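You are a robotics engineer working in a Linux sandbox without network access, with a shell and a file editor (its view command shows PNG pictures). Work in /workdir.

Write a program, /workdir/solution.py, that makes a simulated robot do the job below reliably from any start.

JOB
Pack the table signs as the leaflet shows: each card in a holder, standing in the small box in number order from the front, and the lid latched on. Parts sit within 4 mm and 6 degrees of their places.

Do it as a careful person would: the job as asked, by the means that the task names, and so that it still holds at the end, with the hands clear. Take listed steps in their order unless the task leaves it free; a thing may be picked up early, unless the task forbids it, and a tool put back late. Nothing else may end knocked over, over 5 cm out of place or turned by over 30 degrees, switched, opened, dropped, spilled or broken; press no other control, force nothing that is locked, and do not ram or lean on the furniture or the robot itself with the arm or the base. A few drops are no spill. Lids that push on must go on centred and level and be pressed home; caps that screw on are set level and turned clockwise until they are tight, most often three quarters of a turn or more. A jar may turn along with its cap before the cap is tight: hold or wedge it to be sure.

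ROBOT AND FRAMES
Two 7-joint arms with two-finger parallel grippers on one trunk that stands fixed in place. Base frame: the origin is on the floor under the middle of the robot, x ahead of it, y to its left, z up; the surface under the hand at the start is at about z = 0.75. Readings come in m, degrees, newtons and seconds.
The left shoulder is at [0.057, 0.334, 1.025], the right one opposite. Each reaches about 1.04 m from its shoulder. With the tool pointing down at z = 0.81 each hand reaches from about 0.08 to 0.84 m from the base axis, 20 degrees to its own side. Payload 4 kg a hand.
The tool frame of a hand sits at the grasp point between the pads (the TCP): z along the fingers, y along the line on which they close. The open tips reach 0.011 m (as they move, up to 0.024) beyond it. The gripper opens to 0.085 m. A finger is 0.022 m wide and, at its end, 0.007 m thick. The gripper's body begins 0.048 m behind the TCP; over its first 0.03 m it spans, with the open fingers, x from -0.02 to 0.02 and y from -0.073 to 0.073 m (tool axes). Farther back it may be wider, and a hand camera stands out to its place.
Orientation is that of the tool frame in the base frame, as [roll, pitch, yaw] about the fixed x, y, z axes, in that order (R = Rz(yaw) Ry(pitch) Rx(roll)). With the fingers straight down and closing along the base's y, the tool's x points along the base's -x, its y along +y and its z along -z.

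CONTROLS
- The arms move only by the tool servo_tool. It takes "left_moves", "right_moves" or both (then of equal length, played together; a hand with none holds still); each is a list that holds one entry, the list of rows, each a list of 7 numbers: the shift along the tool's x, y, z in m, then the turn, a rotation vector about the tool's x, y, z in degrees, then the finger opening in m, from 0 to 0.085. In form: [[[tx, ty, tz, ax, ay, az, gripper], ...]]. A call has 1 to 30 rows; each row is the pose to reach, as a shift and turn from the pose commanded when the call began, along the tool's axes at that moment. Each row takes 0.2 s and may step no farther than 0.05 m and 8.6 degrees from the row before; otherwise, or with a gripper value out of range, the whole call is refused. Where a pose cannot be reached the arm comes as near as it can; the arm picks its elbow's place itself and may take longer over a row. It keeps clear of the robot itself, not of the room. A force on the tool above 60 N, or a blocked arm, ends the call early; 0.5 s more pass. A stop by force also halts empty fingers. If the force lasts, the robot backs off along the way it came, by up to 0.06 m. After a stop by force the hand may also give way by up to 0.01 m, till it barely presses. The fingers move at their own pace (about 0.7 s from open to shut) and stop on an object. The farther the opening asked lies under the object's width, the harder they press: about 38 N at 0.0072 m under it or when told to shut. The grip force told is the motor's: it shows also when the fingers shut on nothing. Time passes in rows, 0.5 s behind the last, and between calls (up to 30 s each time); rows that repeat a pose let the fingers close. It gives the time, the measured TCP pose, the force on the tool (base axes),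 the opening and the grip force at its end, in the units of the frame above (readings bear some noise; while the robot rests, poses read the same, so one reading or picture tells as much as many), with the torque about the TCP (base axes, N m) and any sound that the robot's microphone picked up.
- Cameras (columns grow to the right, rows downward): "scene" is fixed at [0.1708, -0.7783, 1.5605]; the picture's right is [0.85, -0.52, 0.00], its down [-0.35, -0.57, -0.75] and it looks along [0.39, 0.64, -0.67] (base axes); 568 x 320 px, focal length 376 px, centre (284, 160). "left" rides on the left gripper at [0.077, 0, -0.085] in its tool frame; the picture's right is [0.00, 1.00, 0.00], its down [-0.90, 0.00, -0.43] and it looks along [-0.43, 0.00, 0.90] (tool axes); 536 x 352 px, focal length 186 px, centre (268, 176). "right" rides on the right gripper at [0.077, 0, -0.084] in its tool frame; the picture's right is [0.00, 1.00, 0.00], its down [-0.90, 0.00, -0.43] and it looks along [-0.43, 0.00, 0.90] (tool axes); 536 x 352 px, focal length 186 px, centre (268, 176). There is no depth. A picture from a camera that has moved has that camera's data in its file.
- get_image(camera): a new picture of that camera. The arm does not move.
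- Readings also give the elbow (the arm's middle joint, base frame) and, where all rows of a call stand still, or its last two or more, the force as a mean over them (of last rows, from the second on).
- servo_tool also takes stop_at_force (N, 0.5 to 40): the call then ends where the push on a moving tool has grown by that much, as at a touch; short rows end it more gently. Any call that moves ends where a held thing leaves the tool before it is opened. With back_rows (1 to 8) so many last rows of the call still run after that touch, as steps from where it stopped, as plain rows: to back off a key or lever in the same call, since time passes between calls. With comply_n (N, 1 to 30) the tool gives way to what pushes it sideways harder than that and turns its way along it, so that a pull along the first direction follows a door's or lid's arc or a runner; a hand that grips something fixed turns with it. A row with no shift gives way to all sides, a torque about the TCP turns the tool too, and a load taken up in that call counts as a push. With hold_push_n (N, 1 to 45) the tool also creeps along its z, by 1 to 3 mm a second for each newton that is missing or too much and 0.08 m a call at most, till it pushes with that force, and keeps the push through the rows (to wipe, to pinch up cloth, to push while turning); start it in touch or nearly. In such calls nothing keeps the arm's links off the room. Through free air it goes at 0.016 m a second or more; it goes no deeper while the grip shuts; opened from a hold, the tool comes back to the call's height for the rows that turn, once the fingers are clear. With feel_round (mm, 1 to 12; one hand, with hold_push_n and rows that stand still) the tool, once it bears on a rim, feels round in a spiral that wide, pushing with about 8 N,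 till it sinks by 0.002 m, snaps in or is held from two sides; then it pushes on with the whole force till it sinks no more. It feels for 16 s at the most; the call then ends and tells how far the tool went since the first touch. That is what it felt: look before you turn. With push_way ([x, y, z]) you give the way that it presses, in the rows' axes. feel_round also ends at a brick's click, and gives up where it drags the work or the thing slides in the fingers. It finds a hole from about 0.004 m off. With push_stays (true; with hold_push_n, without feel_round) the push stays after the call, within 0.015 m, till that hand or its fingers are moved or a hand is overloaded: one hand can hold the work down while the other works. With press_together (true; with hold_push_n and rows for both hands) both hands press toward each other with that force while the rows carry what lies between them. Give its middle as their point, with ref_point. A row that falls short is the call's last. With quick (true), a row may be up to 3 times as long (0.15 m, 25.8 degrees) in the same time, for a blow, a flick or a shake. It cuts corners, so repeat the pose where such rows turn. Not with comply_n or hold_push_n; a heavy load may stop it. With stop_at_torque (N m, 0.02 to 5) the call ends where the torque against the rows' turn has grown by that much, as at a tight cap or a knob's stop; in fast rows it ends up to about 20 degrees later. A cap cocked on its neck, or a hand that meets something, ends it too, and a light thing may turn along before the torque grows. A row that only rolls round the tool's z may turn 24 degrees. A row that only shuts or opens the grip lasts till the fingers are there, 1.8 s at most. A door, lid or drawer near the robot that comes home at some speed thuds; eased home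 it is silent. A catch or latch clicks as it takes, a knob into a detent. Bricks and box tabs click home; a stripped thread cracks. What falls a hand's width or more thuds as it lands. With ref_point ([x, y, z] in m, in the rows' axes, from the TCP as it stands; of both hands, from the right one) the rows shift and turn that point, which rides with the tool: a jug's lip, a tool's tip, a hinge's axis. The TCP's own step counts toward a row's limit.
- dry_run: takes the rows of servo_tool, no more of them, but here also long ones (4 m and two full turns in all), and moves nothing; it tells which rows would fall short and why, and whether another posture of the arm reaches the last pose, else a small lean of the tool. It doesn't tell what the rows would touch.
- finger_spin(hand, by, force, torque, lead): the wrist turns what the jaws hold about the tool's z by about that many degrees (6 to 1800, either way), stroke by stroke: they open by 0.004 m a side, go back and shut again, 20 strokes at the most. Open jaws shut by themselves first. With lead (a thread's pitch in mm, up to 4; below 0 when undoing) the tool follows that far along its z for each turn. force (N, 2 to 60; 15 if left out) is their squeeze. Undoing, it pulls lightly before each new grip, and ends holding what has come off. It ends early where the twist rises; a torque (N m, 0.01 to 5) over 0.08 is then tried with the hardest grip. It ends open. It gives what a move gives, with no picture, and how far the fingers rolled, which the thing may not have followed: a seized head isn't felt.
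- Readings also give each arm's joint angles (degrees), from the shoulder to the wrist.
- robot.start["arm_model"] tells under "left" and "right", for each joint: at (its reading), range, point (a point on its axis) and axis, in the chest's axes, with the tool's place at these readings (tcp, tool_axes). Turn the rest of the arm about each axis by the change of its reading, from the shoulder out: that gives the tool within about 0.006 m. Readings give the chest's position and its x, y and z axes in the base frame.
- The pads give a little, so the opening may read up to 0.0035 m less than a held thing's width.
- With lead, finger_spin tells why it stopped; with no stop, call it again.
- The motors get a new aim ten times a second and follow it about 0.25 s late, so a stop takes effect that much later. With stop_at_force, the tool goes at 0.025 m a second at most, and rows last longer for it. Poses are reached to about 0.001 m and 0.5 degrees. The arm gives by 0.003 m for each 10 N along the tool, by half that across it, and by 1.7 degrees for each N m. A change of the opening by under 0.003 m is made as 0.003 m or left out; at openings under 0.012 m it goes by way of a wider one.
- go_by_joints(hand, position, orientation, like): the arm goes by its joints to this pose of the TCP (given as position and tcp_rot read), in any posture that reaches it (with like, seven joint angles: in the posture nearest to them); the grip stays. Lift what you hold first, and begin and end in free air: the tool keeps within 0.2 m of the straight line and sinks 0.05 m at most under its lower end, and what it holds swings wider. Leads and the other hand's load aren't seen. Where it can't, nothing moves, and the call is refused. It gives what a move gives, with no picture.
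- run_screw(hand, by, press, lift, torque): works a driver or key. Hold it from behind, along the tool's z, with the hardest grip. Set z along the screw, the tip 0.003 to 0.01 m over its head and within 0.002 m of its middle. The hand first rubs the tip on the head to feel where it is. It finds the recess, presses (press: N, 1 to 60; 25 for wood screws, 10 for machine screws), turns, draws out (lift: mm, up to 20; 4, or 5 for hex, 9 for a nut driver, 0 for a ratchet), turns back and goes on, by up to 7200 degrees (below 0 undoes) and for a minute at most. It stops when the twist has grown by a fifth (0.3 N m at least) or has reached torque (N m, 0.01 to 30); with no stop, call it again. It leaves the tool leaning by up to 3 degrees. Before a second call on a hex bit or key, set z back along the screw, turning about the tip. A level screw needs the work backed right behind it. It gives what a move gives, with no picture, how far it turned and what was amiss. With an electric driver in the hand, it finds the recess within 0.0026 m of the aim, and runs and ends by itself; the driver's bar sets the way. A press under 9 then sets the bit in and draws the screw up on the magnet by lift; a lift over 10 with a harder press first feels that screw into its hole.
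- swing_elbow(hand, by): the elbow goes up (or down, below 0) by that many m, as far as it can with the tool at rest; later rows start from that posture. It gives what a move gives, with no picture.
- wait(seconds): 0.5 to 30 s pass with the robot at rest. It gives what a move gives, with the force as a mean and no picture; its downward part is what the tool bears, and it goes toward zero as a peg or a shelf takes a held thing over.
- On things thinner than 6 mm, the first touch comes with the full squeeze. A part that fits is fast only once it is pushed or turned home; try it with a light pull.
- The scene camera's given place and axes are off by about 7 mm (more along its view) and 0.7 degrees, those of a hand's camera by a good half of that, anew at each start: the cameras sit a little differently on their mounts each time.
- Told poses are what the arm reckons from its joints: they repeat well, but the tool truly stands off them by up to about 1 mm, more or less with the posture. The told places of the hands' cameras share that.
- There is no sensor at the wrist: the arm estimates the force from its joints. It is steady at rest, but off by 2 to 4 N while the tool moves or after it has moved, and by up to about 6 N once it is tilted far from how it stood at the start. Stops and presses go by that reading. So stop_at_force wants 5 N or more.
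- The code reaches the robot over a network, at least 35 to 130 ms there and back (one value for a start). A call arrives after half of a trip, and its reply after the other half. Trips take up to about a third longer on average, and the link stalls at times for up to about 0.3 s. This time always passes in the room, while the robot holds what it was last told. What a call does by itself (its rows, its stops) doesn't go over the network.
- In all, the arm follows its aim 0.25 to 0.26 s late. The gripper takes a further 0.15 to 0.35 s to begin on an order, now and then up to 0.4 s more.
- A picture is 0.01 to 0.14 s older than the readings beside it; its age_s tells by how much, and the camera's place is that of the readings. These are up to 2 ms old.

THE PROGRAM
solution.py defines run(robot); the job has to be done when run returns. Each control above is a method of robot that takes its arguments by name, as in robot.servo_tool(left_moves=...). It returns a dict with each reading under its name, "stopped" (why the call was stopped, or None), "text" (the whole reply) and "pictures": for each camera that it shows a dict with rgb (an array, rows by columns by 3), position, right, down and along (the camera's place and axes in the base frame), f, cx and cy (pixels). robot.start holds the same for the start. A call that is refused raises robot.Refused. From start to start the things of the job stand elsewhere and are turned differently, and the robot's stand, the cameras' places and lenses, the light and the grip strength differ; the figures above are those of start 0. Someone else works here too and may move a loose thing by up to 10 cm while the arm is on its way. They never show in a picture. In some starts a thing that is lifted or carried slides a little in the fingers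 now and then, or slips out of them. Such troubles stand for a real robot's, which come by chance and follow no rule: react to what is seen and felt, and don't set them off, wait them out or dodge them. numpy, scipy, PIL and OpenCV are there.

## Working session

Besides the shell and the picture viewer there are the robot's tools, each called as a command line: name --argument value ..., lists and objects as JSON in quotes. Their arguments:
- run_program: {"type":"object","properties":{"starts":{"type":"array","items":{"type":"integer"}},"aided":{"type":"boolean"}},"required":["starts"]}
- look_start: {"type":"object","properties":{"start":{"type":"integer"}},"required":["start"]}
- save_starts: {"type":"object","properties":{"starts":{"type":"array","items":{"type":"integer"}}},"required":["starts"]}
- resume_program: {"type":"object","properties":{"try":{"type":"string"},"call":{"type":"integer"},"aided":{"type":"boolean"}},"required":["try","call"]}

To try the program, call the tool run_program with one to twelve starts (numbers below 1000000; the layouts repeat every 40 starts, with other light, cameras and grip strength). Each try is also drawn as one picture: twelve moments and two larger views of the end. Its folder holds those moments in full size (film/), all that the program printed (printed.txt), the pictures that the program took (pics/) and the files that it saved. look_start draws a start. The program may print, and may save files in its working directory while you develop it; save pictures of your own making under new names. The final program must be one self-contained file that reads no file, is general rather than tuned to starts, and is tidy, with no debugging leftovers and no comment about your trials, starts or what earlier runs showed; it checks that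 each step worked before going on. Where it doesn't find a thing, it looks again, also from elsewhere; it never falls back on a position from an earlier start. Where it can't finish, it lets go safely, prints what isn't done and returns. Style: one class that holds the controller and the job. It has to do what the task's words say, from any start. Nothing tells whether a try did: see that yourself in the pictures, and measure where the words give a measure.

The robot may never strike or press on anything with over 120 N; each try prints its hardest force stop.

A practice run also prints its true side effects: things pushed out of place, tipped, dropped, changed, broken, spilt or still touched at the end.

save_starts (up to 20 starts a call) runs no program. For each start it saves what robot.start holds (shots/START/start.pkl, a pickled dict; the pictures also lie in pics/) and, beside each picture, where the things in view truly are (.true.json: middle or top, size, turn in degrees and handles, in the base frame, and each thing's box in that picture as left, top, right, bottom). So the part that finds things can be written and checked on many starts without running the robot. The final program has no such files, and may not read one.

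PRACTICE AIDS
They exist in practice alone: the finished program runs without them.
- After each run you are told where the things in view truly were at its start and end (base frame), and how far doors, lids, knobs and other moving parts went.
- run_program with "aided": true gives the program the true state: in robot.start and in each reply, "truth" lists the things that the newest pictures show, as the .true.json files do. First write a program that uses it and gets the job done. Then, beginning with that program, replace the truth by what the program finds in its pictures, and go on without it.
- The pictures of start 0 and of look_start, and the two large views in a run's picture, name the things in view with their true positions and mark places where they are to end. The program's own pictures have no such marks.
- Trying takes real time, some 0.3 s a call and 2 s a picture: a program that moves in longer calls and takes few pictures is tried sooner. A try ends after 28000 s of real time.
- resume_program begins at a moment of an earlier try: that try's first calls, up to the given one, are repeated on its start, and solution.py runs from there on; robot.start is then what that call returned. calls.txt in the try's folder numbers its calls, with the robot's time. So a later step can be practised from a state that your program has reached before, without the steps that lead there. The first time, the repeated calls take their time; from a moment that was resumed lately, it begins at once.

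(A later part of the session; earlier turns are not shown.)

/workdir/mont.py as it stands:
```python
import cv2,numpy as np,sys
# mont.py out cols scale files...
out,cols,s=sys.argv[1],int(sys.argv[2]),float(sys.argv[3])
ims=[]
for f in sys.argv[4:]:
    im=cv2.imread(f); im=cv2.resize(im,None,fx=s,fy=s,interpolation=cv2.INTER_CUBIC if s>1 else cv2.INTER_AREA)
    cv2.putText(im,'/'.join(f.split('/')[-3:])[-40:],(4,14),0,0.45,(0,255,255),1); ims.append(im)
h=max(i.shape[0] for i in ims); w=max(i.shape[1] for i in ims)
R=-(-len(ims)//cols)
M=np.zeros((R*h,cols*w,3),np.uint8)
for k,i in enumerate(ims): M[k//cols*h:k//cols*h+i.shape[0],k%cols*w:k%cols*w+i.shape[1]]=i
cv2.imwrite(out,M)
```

```bash
cd /workdir; sed -n 13,22p runs/033_start44/printed.txt | cut -c1-420; python3 mont.py v/m.png 3 0.9 runs/033_start44/film/0[5-9]*.png runs/033_start44/film/10*.png
```

```text
tool z [ 0.6 -0.8 -0. ] stretch 286.9773611450465 tip [318.7 133.7 751.    1. ]
  MISS left [-41.9 -50.6 -62.7] [277.6 212.6 751. ] [  90.   -0. -142.] [-147.  126.  -54.  133.   52.   55.  176.] ['left hand out of reach, approached as far as the arm can: row 25 (row 25: joint 2, 7 at its end (1 is at the shoulder); short by 0.012 m and 1.0 degrees)']
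[-147.  126.  -54.  133.   52.   55.  176.] [-0.2319, 0.509, 0.7809]
  MISS left [ -17.   -43.1 -103.3] [331.5 187.  751. ] [  90.   -0. -142.] [-145.  126.  -52.  134.   54.   51.  175.] ['left hand out of reach, approached as far as the arm can: row 4 (row 4: joint 2, 7 at its end (1 is at the shoulder); short by 0.008 m and 1.0 degrees)']
True [ -59.8  -43.1 -113.4] [-145.  126.  -52.  134.   54.   51.  175.]
gap 0.0 [0.5, -0.7, 1.6]
  MISS left [-147.5  218.5   57.9] [520. 230. 940.] [ -0. -55. -90.] [-138.  126.  -49.  134.   56.   44.  176.] ['left hand out of reach, approached as far as the arm can: row 3 (row 3: joint 2, 7 at its end (1 is at the shoulder); short by 0.019 m and 1.0 degrees)']
  SLIP green table left d [-22.9   9.3  -3.2] tilt 90 want 90.2 gap 0.0 t 372.8 at [0.364, 0.123, 0.751]
[-138.  126.  -49.  134.   56.   44.  176.] [-0.2009, 0.5521, 0.78] {'name': 'green table card', 'centre': [0.364, 0.123, 0.751], 'size': [0.14, 0.002, 0.07], 'yaw': -22.0, 'tilt': 90, 'foot_top_z': [0.75, 0.751]}
  SLIP green table left d [  27.3 -114.4 -310.5] tilt 90 want 42.3 gap 0.0 t 378.1 at [0.364, 0.123, 0.751]
```

View /workdir/v/m.png

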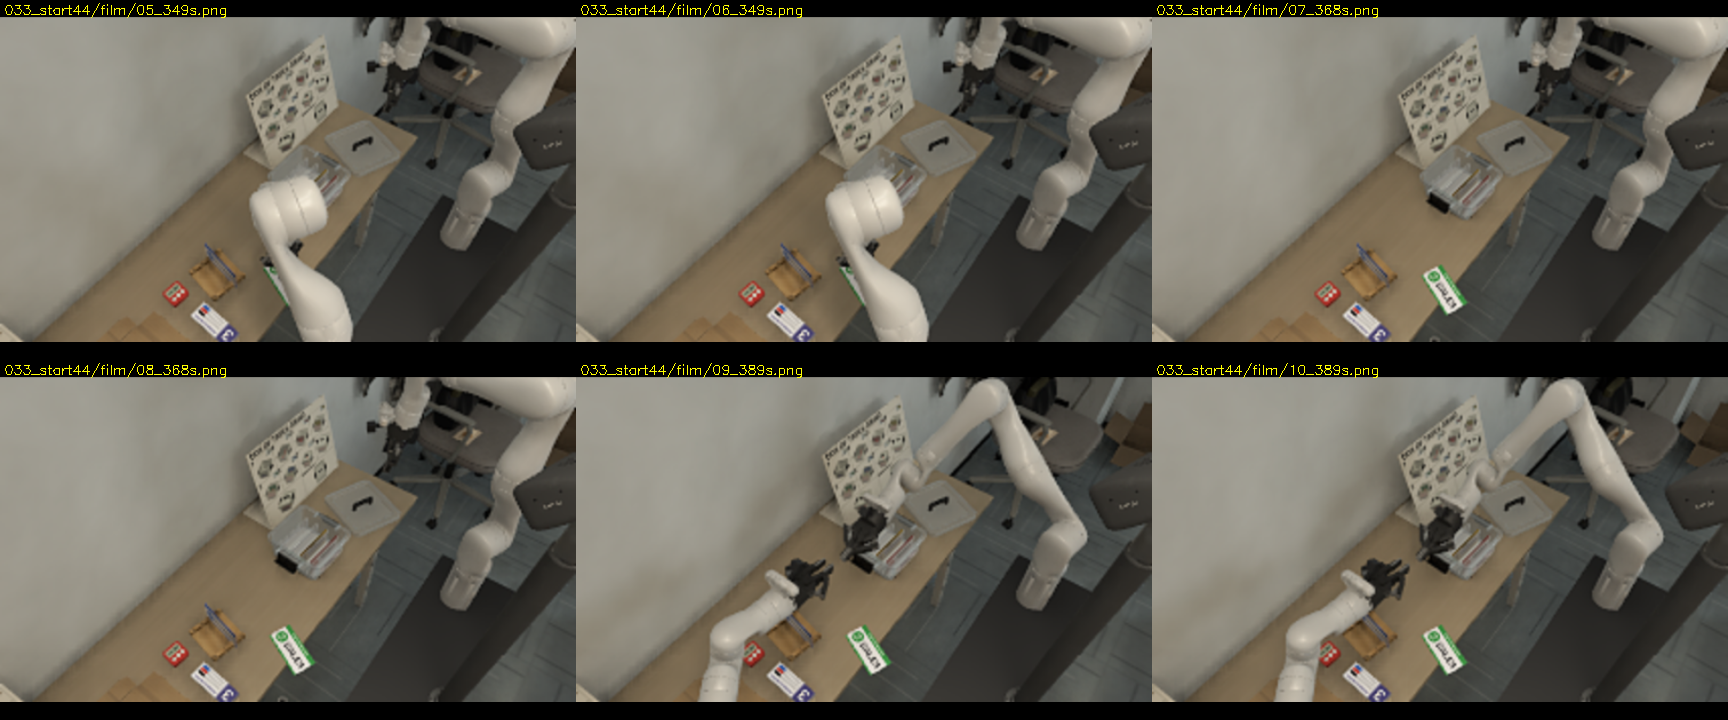

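```bash
cd /workdir; ls; ls dev; ls runs | tail -50; wc -l dev/*.py
```

```text
dev
lay.py
lay2.py
mont.py
pics
rot.py
runs
shots
sn.py
solution.py
start0
up.py
v
a1.py
ba.py
base.py
base2.py
ds.py
e1.py
e10.py
e11.py
e12.py
e13.py
e14.py
e2.py
e3.py
e4.py
e5.py
e6.py
e7.py
e8.py
e9.py
fing.pkl
fing.py
layouts.py
reach1.py
t1.py
t2.py
util.py
x1.py
x2.py
x3.py
x4.py
x5.py
x6.py
x7.py
003_start5
004_start0
005_start0
006_start12
007_start0
008_start0
009_start0
010_start0
011_start0
012_start0
013_start0
014_start0
015_start0
016_start0
017_start0
018_start0
019_start0
020_start0
021_start0
022_start0
023_start12
024_start22
025_start22
026_start41
026_start43
026_start51
026_start54
026_start59
026_start71
027_start40
027_start42
027_start44
027_start45
027_start46
027_start47
027_start48
027_start49
027_start50
027_start52
027_start53
027_start55
028_start50
029_start0
030_start44
031_start44
032_start44
033_start44
  436 dev/a1.py
   62 dev/ba.py
   46 dev/base.py
   68 dev/base2.py
    7 dev/ds.py
   24 dev/e1.py
   35 dev/e10.py
   37 dev/e11.py
   62 dev/e12.py
   21 dev/e13.py
    7 dev/e14.py
   38 dev/e2.py
   29 dev/e3.py
   49 dev/e4.py
   28 dev/e5.py
   30 dev/e6.py
   38 dev/e7.py
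   25 dev/e8.py
   35 dev/e9.py
   95 dev/fing.py
   15 dev/layouts.py
   32 dev/reach1.py
   14 dev/t1.py
   13 dev/t2.py
   45 dev/util.py
   20 dev/x1.py
   49 dev/x2.py
   19 dev/x3.py
   26 dev/x4.py
   52 dev/x5.py
   35 dev/x6.py
   72 dev/x7.py
 1564 total
```

```bash
cd /workdir; cat dev/a1.py
```

```text
import pickle
import cv2
import numpy as np
from scipy.spatial.transform import Rotation
inv = np.linalg.inv
np.set_printoptions(precision=1, suppress=True, linewidth=170)
TABLE = 750.0
SIDE = {"left": 1, "right": -1}
OTHER = {"left": "right", "right": "left"}
BAYS = (-61.5, -20.5, 20.5, 61.5)
COLOURS = ("red", "yellow", "green", "blue")
TIP = 24.0
REACH = (303.0, 722.0)

def shift(x=0.0, y=0.0, z=0.0):
    m = np.eye(4); m[:3, 3] = x, y, z
    return m
def turn(axis, degrees):
    m = np.eye(4); m[:3, :3] = Rotation.from_euler(axis, degrees, degrees=True).as_matrix()
    return m
def frame(x, y, z, yaw): return shift(x, y, z) @ turn("z", yaw)
def tool(heading=0.0, lean=0.0, roll=0.0): return turn("ZXY", (heading, roll, -lean)) @ turn("x", 180)
def attitude(pose):
    rotation = Rotation.from_matrix(pose[:3, :3] * (1, -1, -1))
    _, _, z, w = rotation.as_quat(canonical=True)
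    heading = 2 * np.degrees(np.arctan2(z, w))
    tilt = (Rotation.from_euler("z", -heading, degrees=True) * rotation).as_rotvec(degrees=True)
    return np.array([tilt[0], tilt[1], heading])
def spin(vector):
    m = np.eye(4); m[:3, :3] = Rotation.from_rotvec(vector, degrees=True).as_matrix()
    return m
def yaw_of(pose): return np.degrees(np.arctan2(pose[1, 0], pose[0, 0]))
def facing(pose, heading):
    return pose if np.cos(np.radians(yaw_of(pose) - heading)) >= 0 else pose @ turn("z", 180)
def pinch(height, lean, offset=0.0):
    return shift(offset, 0, height) @ tool(0, lean) @ shift(z=-TIP)

class Packer:
    def __init__(self, robot):
        self.robot = robot
        self.state = {}
        self.truth = {}
        self.count = 0
        self.told = {}
        self.held = {}
        self.note(robot.start)
        self.opening = {h: 85.0 for h in SIDE}
        self.aim = {h: self.pose(h) for h in SIDE}
        self.clicks = 0

    def note(self, reply):
        self.state.update(reply)
        for t in reply.get("truth", []):
            name = t["name"]
            if "holder" in name:
                old = [k for k in self.truth if "holder" in k]
                near = min(old, key=lambda k: np.linalg.norm(np.subtract(self.truth[k]["centre"], t["centre"])), default=None)
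                name = near if near and (len(old) == 4 or np.linalg.norm(np.subtract(self.truth[near]["centre"], t["centre"])) < 0.02) else f"holder{len(old)}"
                continue
            old = self.truth.get(name)
            if old and "latch" not in name and not any(k in name for k, _ in self.held.values()) and np.linalg.norm(np.subtract(old["centre"], t["centre"])) > 0.004 and self.told.get(name, 0) < 3:
                self.told[name] = self.told.get(name, 0) + 1
                print("  MOVED", name, old["centre"], t["centre"], t.get("yaw"), t.get("tilt"), "t", reply["time_s"])
            self.truth[name] = t
        if "truth" in reply: self.holder_truth = [t for t in reply["truth"] if "holder" in t["name"]]
        for l in reply.get("text", "").split("\n"):
            if l.startswith("heard") and "click" not in l: print("  ", l, reply["time_s"])
        return reply

    def pose(self, hand):
        return shift(*np.multiply(self.state[hand + "_position"], 1000)) @ turn("xyz", self.state[hand + "_tcp_rot"])
    def gap(self, hand): return self.state[hand + "_finger_gap"] * 1000

    def stretch(self, hand, pose):
        return (pose @ (0, 0, -309.5, 1))[:3] - (60, 330 * SIDE[hand], 1025)
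    def reaches(self, hand, *poses):
        return all(REACH[0] <= np.linalg.norm(self.stretch(hand, p)) <= REACH[1] for p in poses)
    def within_reach(self, hand, pose):
        x, y, z = self.stretch(hand, pose)
        flat = np.hypot(x, y)
        scale = np.sqrt(np.clip(flat**2 + z**2, REACH[0]**2, REACH[1]**2) - z**2) / flat - 1
        return shift(x * scale, y * scale) @ pose

    def path(self, hand, poses, step):
        rows, last = [], self.aim[hand]
        for pose in poses:
            a, b = (np.r_[p[:3, 3], attitude(p)] for p in (last, pose))
            count = int(max(np.linalg.norm((b - a)[:3]) / step, np.linalg.norm((b - a)[3:]) / 6)) + 1
            while True:
                leg = [self.within_reach(hand, shift(*q[:3]) @ turn("z", q[5]) @ spin((q[3], q[4], 0)) @ tool()) for q in np.linspace(a, b, count + 1)[1:]]
                if np.linalg.norm(np.diff([p[:3, 3] for p in [last] + leg], axis=0), axis=1).max() < 48: break
                count += 1
            rows += leg
            last = leg[-1]
        return rows

    def play(self, paths, loaded=False, **options):
        for first in range(0, len(next(iter(paths.values()))), 30):
            moves = {}
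            for hand, poses in paths.items():
                steps = inv(self.aim[hand]) @ np.array(poses[first:first + 30])
                turns = Rotation.from_matrix(steps[:, :3, :3]).as_rotvec(degrees=True)
                rows = np.c_[steps[:, :3, 3] / 1000, turns, np.full(len(steps), self.opening[hand] / 1000)]
                moves[hand + "_moves"] = [rows.tolist()]
                self.aim[hand] = poses[first:first + 30][-1]
            reply = self.note(self.robot.servo_tool(**moves, **options))
            self.clicks += reply["text"].count("click")
            for hand in paths:
                miss = inv(self.aim[hand]) @ self.pose(hand)
                far = np.linalg.norm(miss[:3, 3]) > 3
                if far and not reply["stopped"] and not loaded:
                    print("  MISS", hand, miss[:3, 3], self.aim[hand][:3, 3], attitude(self.aim[hand]), np.round(self.state[hand + "_joint angles"]), [l for l in reply["text"].split("\n") if not l.startswith(("time_s", "left_", "right_", "chest", "truth", "left joints", "right joints"))])
                share = 1.0 if reply["stopped"] else 0.0 if loaded else 1.0 if far else 0.3
                rotation = Rotation.from_matrix(miss[:3, :3]).as_rotvec()
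                miss[:3, :3], miss[:3, 3] = Rotation.from_rotvec(rotation * share).as_matrix(), miss[:3, 3] * share
                self.aim[hand] = self.aim[hand] @ miss
            self.watch()
            if reply["stopped"]:
                if "as much as was asked" not in reply["stopped"]: print("  STOP", reply["stopped"])
                return False
        return True

    def move(self, hand, *poses, opening=None, step=40, **options):
        if opening is not None: self.opening[hand] = opening
        return self.play({hand: self.path(hand, poses, step)}, **options)
    def fingers(self, hand, opening):
        self.opening[hand] = opening
        self.play({hand: [self.aim[hand]]})
    def travel(self, hand, pose, opening=None):
        here = self.aim[hand]
        up = lambda p: self.within_reach(hand, shift(z=max(0, 925 - p[2, 3])) @ p)
        return self.move(hand, up(here), up(pose), self.within_reach(hand, pose), opening=opening)
    def home(self, hand):
        goal = shift(420, 420 * SIDE[hand], 1120) @ tool()
        self.note(self.robot.go_by_joints(hand=hand, position=(goal[:3, 3] / 1000).tolist(), orientation=[180, 0, 0], like=[-14, 5, 0, 85, 0, 90, 14]))
        self.aim[hand] = self.pose(hand)
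    def park(self, hand):
        self.travel(hand, shift(420, 430 * SIDE[hand], 1050) @ tool(-30 * SIDE[hand], 10), opening=85)

    # ---- aided stand-ins
    def watch(self):
        for hand, (name, held) in self.held.items():
            want = self.pose(hand) @ held @ shift(z={"holder": 31, "lid": 19}.get(name, 35))
            ts = self.holder_truth if name == "holder" else [t for k, t in self.truth.items() if name in k]
            t = min(ts, key=lambda t: np.linalg.norm(np.multiply(t["centre"], 1000) - want[:3, 3]))
            d = want[:3, :3].T @ (np.multiply(t["centre"], 1000) - want[:3, 3])
            tilt = np.degrees(np.arccos(min(1, want[2, 2])))
            if np.linalg.norm(d) > 2.5 or abs(t["tilt"] - tilt) > 1.5:
                if self.told.get((name, round(np.linalg.norm(d) / 3)), 0) < 1: print(f"  SLIP {name} {hand} d {d} tilt {t['tilt']} want {tilt:.1f} gap {self.gap(hand):.1f} t {self.state['time_s']} at {t['centre']}")
                self.told[name, round(np.linalg.norm(d) / 3)] = 1
    def look(self, hand, tag):
        reply = self.note(self.robot.get_image(camera=hand))
        self.count += 1
        pic = dict(reply["pictures"][hand]); rgb = pic.pop("rgb")
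        cv2.imwrite(f"v_{self.count:03d}_{tag}.png", rgb[..., ::-1])
        pickle.dump(dict(pic=pic, hand=hand, tag=tag, truth=reply.get("truth"), poses={h: self.pose(h) for h in SIDE}, gaps={h: self.gap(h) for h in SIDE}, held=dict(self.held)), open(f"v_{self.count:03d}_{tag}.pkl", "wb"))
    def true(self, name):
        t = next(t for k, t in self.truth.items() if name in k)
        return self.as_frame(t)
    def as_frame(self, t): return frame(t["centre"][0] * 1000, t["centre"][1] * 1000, t["foot_top_z"][0] * 1000, t["yaw"])
    def true_holder(self, guess):
        return facing(min(map(self.as_frame, self.holder_truth), key=lambda f: np.linalg.norm((f - guess)[:3, 3])), yaw_of(guess))
    def true_box(self): return self.true("small clear") @ turn("z", 90)
    def fix_held(self, hand):
        name, held = self.held[hand]
        want = self.pose(hand) @ held @ shift(z={"holder": 31, "lid": 19}.get(name, 35))
        ts = self.holder_truth if name == "holder" else [t for k, t in self.truth.items() if name in k]
        t = min(ts, key=lambda t: np.linalg.norm(np.multiply(t["centre"], 1000) - want[:3, 3]))
        d = want[:3, :3].T @ (np.multiply(t["centre"], 1000) - want[:3, 3])
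        if np.linalg.norm(d) > 30: raise RuntimeError("dropped " + name)
        self.held[hand] = name, held @ shift(d[0], 0, d[2])
        return self.held[hand][1]

    def survey(self):
        for hand in SIDE:
            self.travel(hand, shift(440, 200 * SIDE[hand], 1080) @ tool(0, 35), opening=85)
        for hand in SIDE: self.look(hand, "survey")
        self.box = self.true_box()
        self.holders = [self.as_frame(t) for t in self.holder_truth]

    def clearance(self, pose, opening, obstacles):
        w = opening / 2
        balls = np.array([(0, 8 + w, 13, 12), (0, 20 + w, -27, 16), (0, 36 + 0.7 * w, -45, 18), (0, 50 + 0.4 * w, -62, 18), (-42, 0, -95, 23),
                          (85, 0, -100, 24), (58, 30, -152, 26), (0, 0, -120, 42), (0, 0, -180, 42), (0, 0, -240, 45), (0, 0, -310, 55)])
        balls = np.r_[balls, balls * (1, -1, 1, 1)]
        least = np.inf
        for where, size in obstacles:
            m = inv(where) @ pose
            p = np.abs(balls[:, :3] @ m[:3, :3].T + m[:3, 3])
            least = min(least, (np.linalg.norm(np.maximum(p - size, 0), axis=1) - balls[:, 3]).min())
        return least

    def holder_way(self, hand, holder, grip, roll):
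        edge = shift(y=-18 * np.sign(roll))
        tipped = holder @ edge @ turn("x", roll) @ inv(edge)
        top = shift(z=62)
        around = holder @ top @ turn("x", roll) @ shift(y=-roll / 5) @ inv(top) @ grip
        return around, tipped @ grip, tipped

    def bay_pose(self, bay):
        tilt = -10 * np.sign(bay) if abs(bay) > 41 else 0
        return self.box @ shift(bay, 0, 4 + 18 * np.sin(np.radians(abs(tilt)))) @ turn("y", tilt) @ turn("z", 90)

    def plan_holder(self, holder, bay):
        obstacles = [(self.box, (104, 98, 95)), (self.box, (45, 132, 80))] + [(h, (74, 5, 62)) for h in self.holders if h is not holder]
        plans = []
        for hand in SIDE:
            outward = holder[:2, 3] - (60, 330 * SIDE[hand])
            thing = facing(holder, np.clip(np.degrees(np.arctan2(outward[1], outward[0])) - 25 * SIDE[hand], -60, 60))
            away = np.sign(thing[:2, 1] @ outward)
            for roll in range(0, 37, 6):
                for lean in (0, 9, 18, 25):
                    for offset in (0, -25, 25):
                        grip = pinch(44, lean, offset)
                        around, closed, _ = self.holder_way(hand, thing, grip, roll * away)
                        if not self.reaches(hand, around, shift(z=15) @ closed): continue
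                        room = min(self.clearance(p, 36, obstacles) for p in (around, closed))
                        if room < 3: continue
                        direct = hand == "right" and self.reaches(hand, self.bay_pose(bay) @ grip, shift(z=100) @ self.bay_pose(bay) @ grip)
                        cost = roll + 0.1 * lean + 0.25 * abs(offset) + max(0, 12 - room) + (0 if direct else 20)
                        plans.append((cost, hand, thing, grip, roll * away, direct, (lean, offset, room)))
        return min(plans, key=lambda p: p[0])[1:]

    def holder_step(self, bay):
        while True:
            holder = min(self.holders, key=lambda h: h[0, 3])
            hand, thing, grip, roll, direct, info = self.plan_holder(holder, bay)
            if not direct: print("holder", holder[:2, 3], round(yaw_of(holder)), hand, "roll", roll, "direct", direct, info)
            if self.busy != hand: self.park(self.busy); self.busy = hand
            self.travel(hand, self.holder_way(hand, thing, grip, roll)[0] @ shift(z=-70), opening=85)
            self.look(hand, "holder")
            seen = self.true_holder(thing)
            self.holders = [h for h in self.holders if h is not holder]
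            if np.linalg.norm((seen - thing)[:3, 3]) > 8:
                print("  HOLDER MOVED", thing[:3, 3], seen[:3, 3]); self.holders.append(seen); continue
            around, closed, tipped = self.holder_way(hand, seen, grip, roll)
            self.fingers(hand, 30 + abs(roll) / 4)
            if not self.move(hand, around @ shift(z=-35), around, step=12, stop_at_force=10): print("  TOUCH on the way down")
            if roll: self.move(hand, closed, step=6)
            self.look(hand, "around")
            self.fingers(hand, 0)
            self.held[hand] = "holder", inv(self.pose(hand)) @ tipped
            if abs(self.gap(hand) - 7.2) > 0.5: print("  gap", self.gap(hand), self.state[hand + "_force"])
            self.move(hand, shift(z=15) @ closed, self.within_reach(hand, shift(z=118) @ closed), step=25)
            self.look(hand, "held")
            held = self.fix_held(hand)
            if direct:
                goal = self.bay_pose(bay)
            else:
                goal = facing(self.free_spot, yaw_of(seen))
            self.move(hand, self.within_reach(hand, shift(z=112) @ goal @ inv(held)), step=30)
            self.look(hand, "over")
            held = self.fix_held(hand)
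            if direct: self.box = self.true_box(); goal = self.bay_pose(bay)
            down = goal @ inv(held)
            self.move(hand, shift(z=100) @ down, shift(z=15) @ down, step=20)
            self.look(hand, "low")
            self.move(hand, shift(z=-10) @ down, step=4, stop_at_force=6)
            if np.linalg.norm((self.pose(hand) - down)[:3, 3]) > 2.5: print("  set down", (self.pose(hand) - down)[:3, 3])
            del self.held[hand]
            self.fingers(hand, 16)
            self.move(hand, self.aim[hand] @ shift(z=-25), self.within_reach(hand, shift(z=90) @ self.aim[hand]), step=15)
            if direct:
                self.look_box("placed")
                r = inv(self.true_box() @ shift(bay, 0, 4) @ turn("z", 90)) @ self.true_holder(goal)
                if np.linalg.norm(r[:3, 3]) > 2.2: print("  RESULT holder", r[:3, 3], round(yaw_of(r)))
                self.free_spot = frame(*seen[:3, 3], yaw_of(self.box) + 90)
                return
            self.fingers(hand, 85); self.look(hand, "staged")
            self.holders.append(self.true_holder(goal))

    def look_box(self, tag, hand="right"):
        self.travel(hand, self.box @ shift(0, 25 * SIDE[hand], 155) @ tool(-90 * SIDE[hand], 22), opening=85)
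        self.look(hand, tag)
        self.box = self.true_box()

    def present(self, hand):
        other = OTHER[hand]
        spot = frame(np.clip(self.box[0, 3], 540, 620), self.box[1, 3] + 215, 865, -15 * SIDE[hand])
        pose = self.within_reach(hand, spot @ inv(self.held[hand][1]))
        self.move(hand, pose, step=30)
        card = pose @ self.held[hand][1]
        self.travel(other, card @ shift(0, -135 * SIDE[hand], 50) @ tool(90 * SIDE[hand], 58), opening=85)
        self.look(other, "card"); self.look(hand, "own")
        self.fix_held(hand)
        self.park(other)

    def card_step(self, colour, bay):
        hand = "left"
        while True:
            card = facing(self.true(colour + " table"), 0) @ shift(z=35) @ turn("x", 3 if colour == "blue" else -3) @ shift(z=-35)
            slot = facing(self.true_holder(self.box @ shift(bay, 0, 4)), yaw_of(self.box) - 90) @ shift(z=62)
            options = [(lean, -30 * lean / 40) for lean in (10, 20, 30, 40)]
            options = [o for o in options if self.reaches(hand, card @ pinch(52, *o), card @ pinch(52, *o) @ shift(z=-40))]
            direct = [o for o in options if self.reaches(hand, shift(z=-35) @ slot @ pinch(52, *o), shift(z=50) @ slot @ pinch(52, *o))]
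            lean, offset = direct[0] if direct else options[-1]
            grip = pinch(52, lean, offset)
            if not direct: print("card", colour, lean, offset, "direct", bool(direct))
            self.travel(hand, card @ grip @ shift(z=-70), opening=85)
            self.look(hand, "rack")
            seen = facing(self.true(colour + " table"), 0) @ shift(z=35) @ turn("x", 3 if colour == "blue" else -3) @ shift(z=-35)
            if np.linalg.norm((seen - card)[:3, 3]) < 8: break
        self.fingers(hand, 14)
        self.move(hand, seen @ grip @ shift(z=-42))
        self.look(hand, "near")
        if not self.move(hand, seen @ grip, step=10, stop_at_force=8): print("  TOUCH on the way down")
        self.fingers(hand, 0)
        self.held[hand] = colour + " table", inv(self.pose(hand)) @ seen
        if abs(self.gap(hand) - 1.7) > 0.5: print("  gap", self.gap(hand))
        self.move(hand, seen @ shift(z=25) @ grip, self.within_reach(hand, seen @ shift(z=110) @ grip), step=20)
        self.look(hand, "own")
        self.present(hand)
        if not direct:
            spot = frame(520, self.box[1, 3] + 215, 865, -90)
            self.move(hand, spot @ inv(self.held[hand][1]), step=30)
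            take = spot @ turn("z", 180) @ pinch(52, 78 - lean, -30)
            self.travel("right", take @ shift(z=-60), opening=20)
            self.look("right", "take")
            self.move("right", take, step=10, stop_at_force=8)
            self.fingers("right", 0)
            print("  handover gap", self.gap("right"), self.state["right_force"], self.state["left_force"])
            self.held["right"] = colour + " table", inv(self.pose("right")) @ self.pose("left") @ self.held.pop("left")[1] @ turn("z", 180)
            self.fingers("left", 20)
            self.move("left", self.aim["left"] @ shift(z=-70), step=15)
            self.park("left")
            hand = "right"
            self.present(hand)
            slot = slot @ turn("z", 180)
        self.move(hand, self.within_reach(hand, shift(z=50) @ slot @ inv(self.held[hand][1])), step=30)
        self.look(hand, "cardover")
        held = self.fix_held(hand)
        slot = self.true_holder(slot @ shift(z=-62)) @ shift(z=62)
        self.move(hand, shift(z=40) @ slot @ inv(held), shift(z=6) @ slot @ inv(held), step=15)
        self.look(hand, "cardlow")
        if not self.move(hand, shift(z=-35) @ slot @ inv(held), step=4, stop_at_force=6): print("  BLOCKED", (self.pose(hand) @ held - slot)[:3, 3])
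        del self.held[hand]
        self.fingers(hand, 14)
        self.move(hand, self.aim[hand] @ shift(z=-50), step=15)
        self.look_box("carded", hand)
        r = inv(slot) @ facing(self.true(colour + " table"), yaw_of(slot))
        if np.linalg.norm(r[:3, 3] + (0, 0, 58)) > 3: print("  RESULT card", r[:3, 3], round(yaw_of(r)))
        if hand == "right": self.park(hand)

    def beside(self, hand, y, z, lean=50):
        return self.box @ shift(0, y * SIDE[hand], z) @ tool(-90 * SIDE[hand], lean) @ shift(-11, 0, -TIP)
    def under_flap(self, angle, radius, back=7, lean=50):
        a, l = np.radians(angle + 8.3), np.radians(lean)
        return 107.5 + radius * np.sin(a) - back * np.sin(l), 74 + radius * np.cos(a) - back * np.cos(l)
    def raise_latch(self, hand):
        self.travel(hand, self.beside(hand, 185, 115), opening=0)
        self.look(hand, "latch")
        self.box = self.true_box()
        start = self.beside(hand, *self.under_flap(158, 28))
        self.move(hand, shift(z=-8) @ start @ shift(z=-45), shift(z=-8) @ start, step=12, stop_at_force=12)
        arc = [self.beside(hand, *self.under_flap(a, np.interp(a, (110, 145), (29.5, 28)))) for a in range(158, 70, -4)]
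        self.play({hand: [shift(z=-4) @ start] + arc}, loaded=True)
        self.move(hand, shift(z=-4) @ arc[-1] @ shift(z=-12), self.beside(hand, 185, 115), step=12)
        self.look(hand, "raised")
        if abs(self.truth[hand + " latch of the small box"]["now"] - 66) > 5: print("  RESULT latch", hand, self.truth[hand + " latch of the small box"]["now"])
        self.box = self.true_box()

    def lid_step(self):
        hand = "right"
        while True:
            lid = facing(self.true("lid"), 30)
            seat = self.box @ shift(z=81) @ turn("z", 90)
            lean = next(l for l in (0, 8, 16, 24) if self.reaches(hand, shift(z=45) @ seat @ pinch(11, l)))
            grip = pinch(11 + lean / 6, lean)
            self.travel(hand, shift(z=110) @ lid @ grip, opening=85)
            self.look(hand, "lid")
            seen = facing(self.true("lid"), yaw_of(lid))
            if np.linalg.norm((seen - lid)[:3, 3]) < 8: break
        self.fingers(hand, 40)
        if not self.move(hand, shift(z=45) @ seen @ grip, seen @ grip, step=15, stop_at_force=10): print("  TOUCH on the way down")
        self.fingers(hand, 0)
        self.held[hand] = "lid", inv(self.pose(hand)) @ seen
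        print("lid lean", lean, "gap", self.gap(hand))
        aside = shift(-30, -25)
        self.move(hand, shift(z=12) @ seen @ grip, aside @ shift(z=25) @ seen @ grip, aside @ shift(z=135) @ seen @ grip, step=20)
        self.look(hand, "lidheld")
        self.move(hand, aside @ frame(*seen[:2, 3], TABLE + 135, yaw_of(seat)) @ grip, shift(z=45) @ seat @ grip, step=30)
        self.look(hand, "lidover")
        held = self.fix_held(hand)
        self.box = self.true_box()
        down = self.box @ shift(z=81) @ turn("z", 90) @ inv(held)
        self.move(hand, shift(z=20) @ down, step=15)
        self.move(hand, shift(z=-10) @ down, step=4, stop_at_force=6)
        print("  set down", (self.pose(hand) - down)[:3, 3])
        self.look(hand, "liddown")
        del self.held[hand]
        self.fingers(hand, 40)
        self.move(hand, self.within_reach(hand, shift(z=50) @ self.aim[hand]), step=15)
        self.fingers(hand, 85)
        self.look(hand, "lidded")
        r = inv(self.true_box() @ shift(z=81) @ turn("z", 90)) @ facing(self.true("lid"), 90)
        print("  RESULT lid", r[:3, 3], round(yaw_of(r)), self.truth["lid with the black handle"]["tilt"])

    def shut_latches(self):
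        for hand in SIDE:
            self.travel(hand, self.beside(hand, 185, 115), opening=0)
            self.look(hand, "latchlid")
        self.box = self.true_box()
        both = lambda points, **kw: self.play({h: [self.beside(h, *p) for p in points] for h in SIDE}, **kw)
        both([(170, 90), (155, 72), (140, 60), (130, 54), (130, 54)])
        both([self.under_flap(a, 29.5) for a in range(105, 40, -5)] + [(122, 88.5), (120, 90), (118, 91.5), (116, 92.5)], loaded=True)
        zero = {h: np.array(self.state[h + "_force"]) for h in SIDE}
        self.clicks = 0
        for y in np.arange(114, 80, -2.0):
            ok = both([(y + 1, 94), (y, 94)], loaded=True)
            force = [np.linalg.norm(self.state[h + "_force"] - zero[h]) for h in SIDE]
            if not ok or self.clicks > 1 or max(force) > 40: print("  push", y, np.array(force), [self.truth[h + " latch of the small box"]["now"] for h in SIDE], self.clicks)
            if not ok or self.clicks >= 2 or max(force) > 46: break
        both([(v, 94) for v in np.linspace(y, 125, 10)] + [(140, 98), (160, 105), (185, 115)])
        for hand in SIDE: self.look(hand, "shut")

    def run(self):
        for hand in SIDE:
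            pic = self.robot.start["pictures"][hand]
            cv2.imwrite(f"v_000_{hand}.png", pic["rgb"][..., ::-1])
        for hand in SIDE: self.home(hand)
        self.survey()
        self.park("left"); self.busy = "right"
        self.look_box("box")
        for bay in (BAYS[3], BAYS[0], BAYS[1], BAYS[2]): self.holder_step(bay)
        self.park("right")
        self.look_box("full", "left")
        for colour, bay in zip(COLOURS, BAYS): self.card_step(colour, bay)
        for hand in SIDE: self.raise_latch(hand)
        self.park("left")
        self.look_box("prelid")
        self.lid_step()
        self.shut_latches()
        for hand in SIDE: self.park(hand)

def run(robot):
    Packer(robot).run()
```

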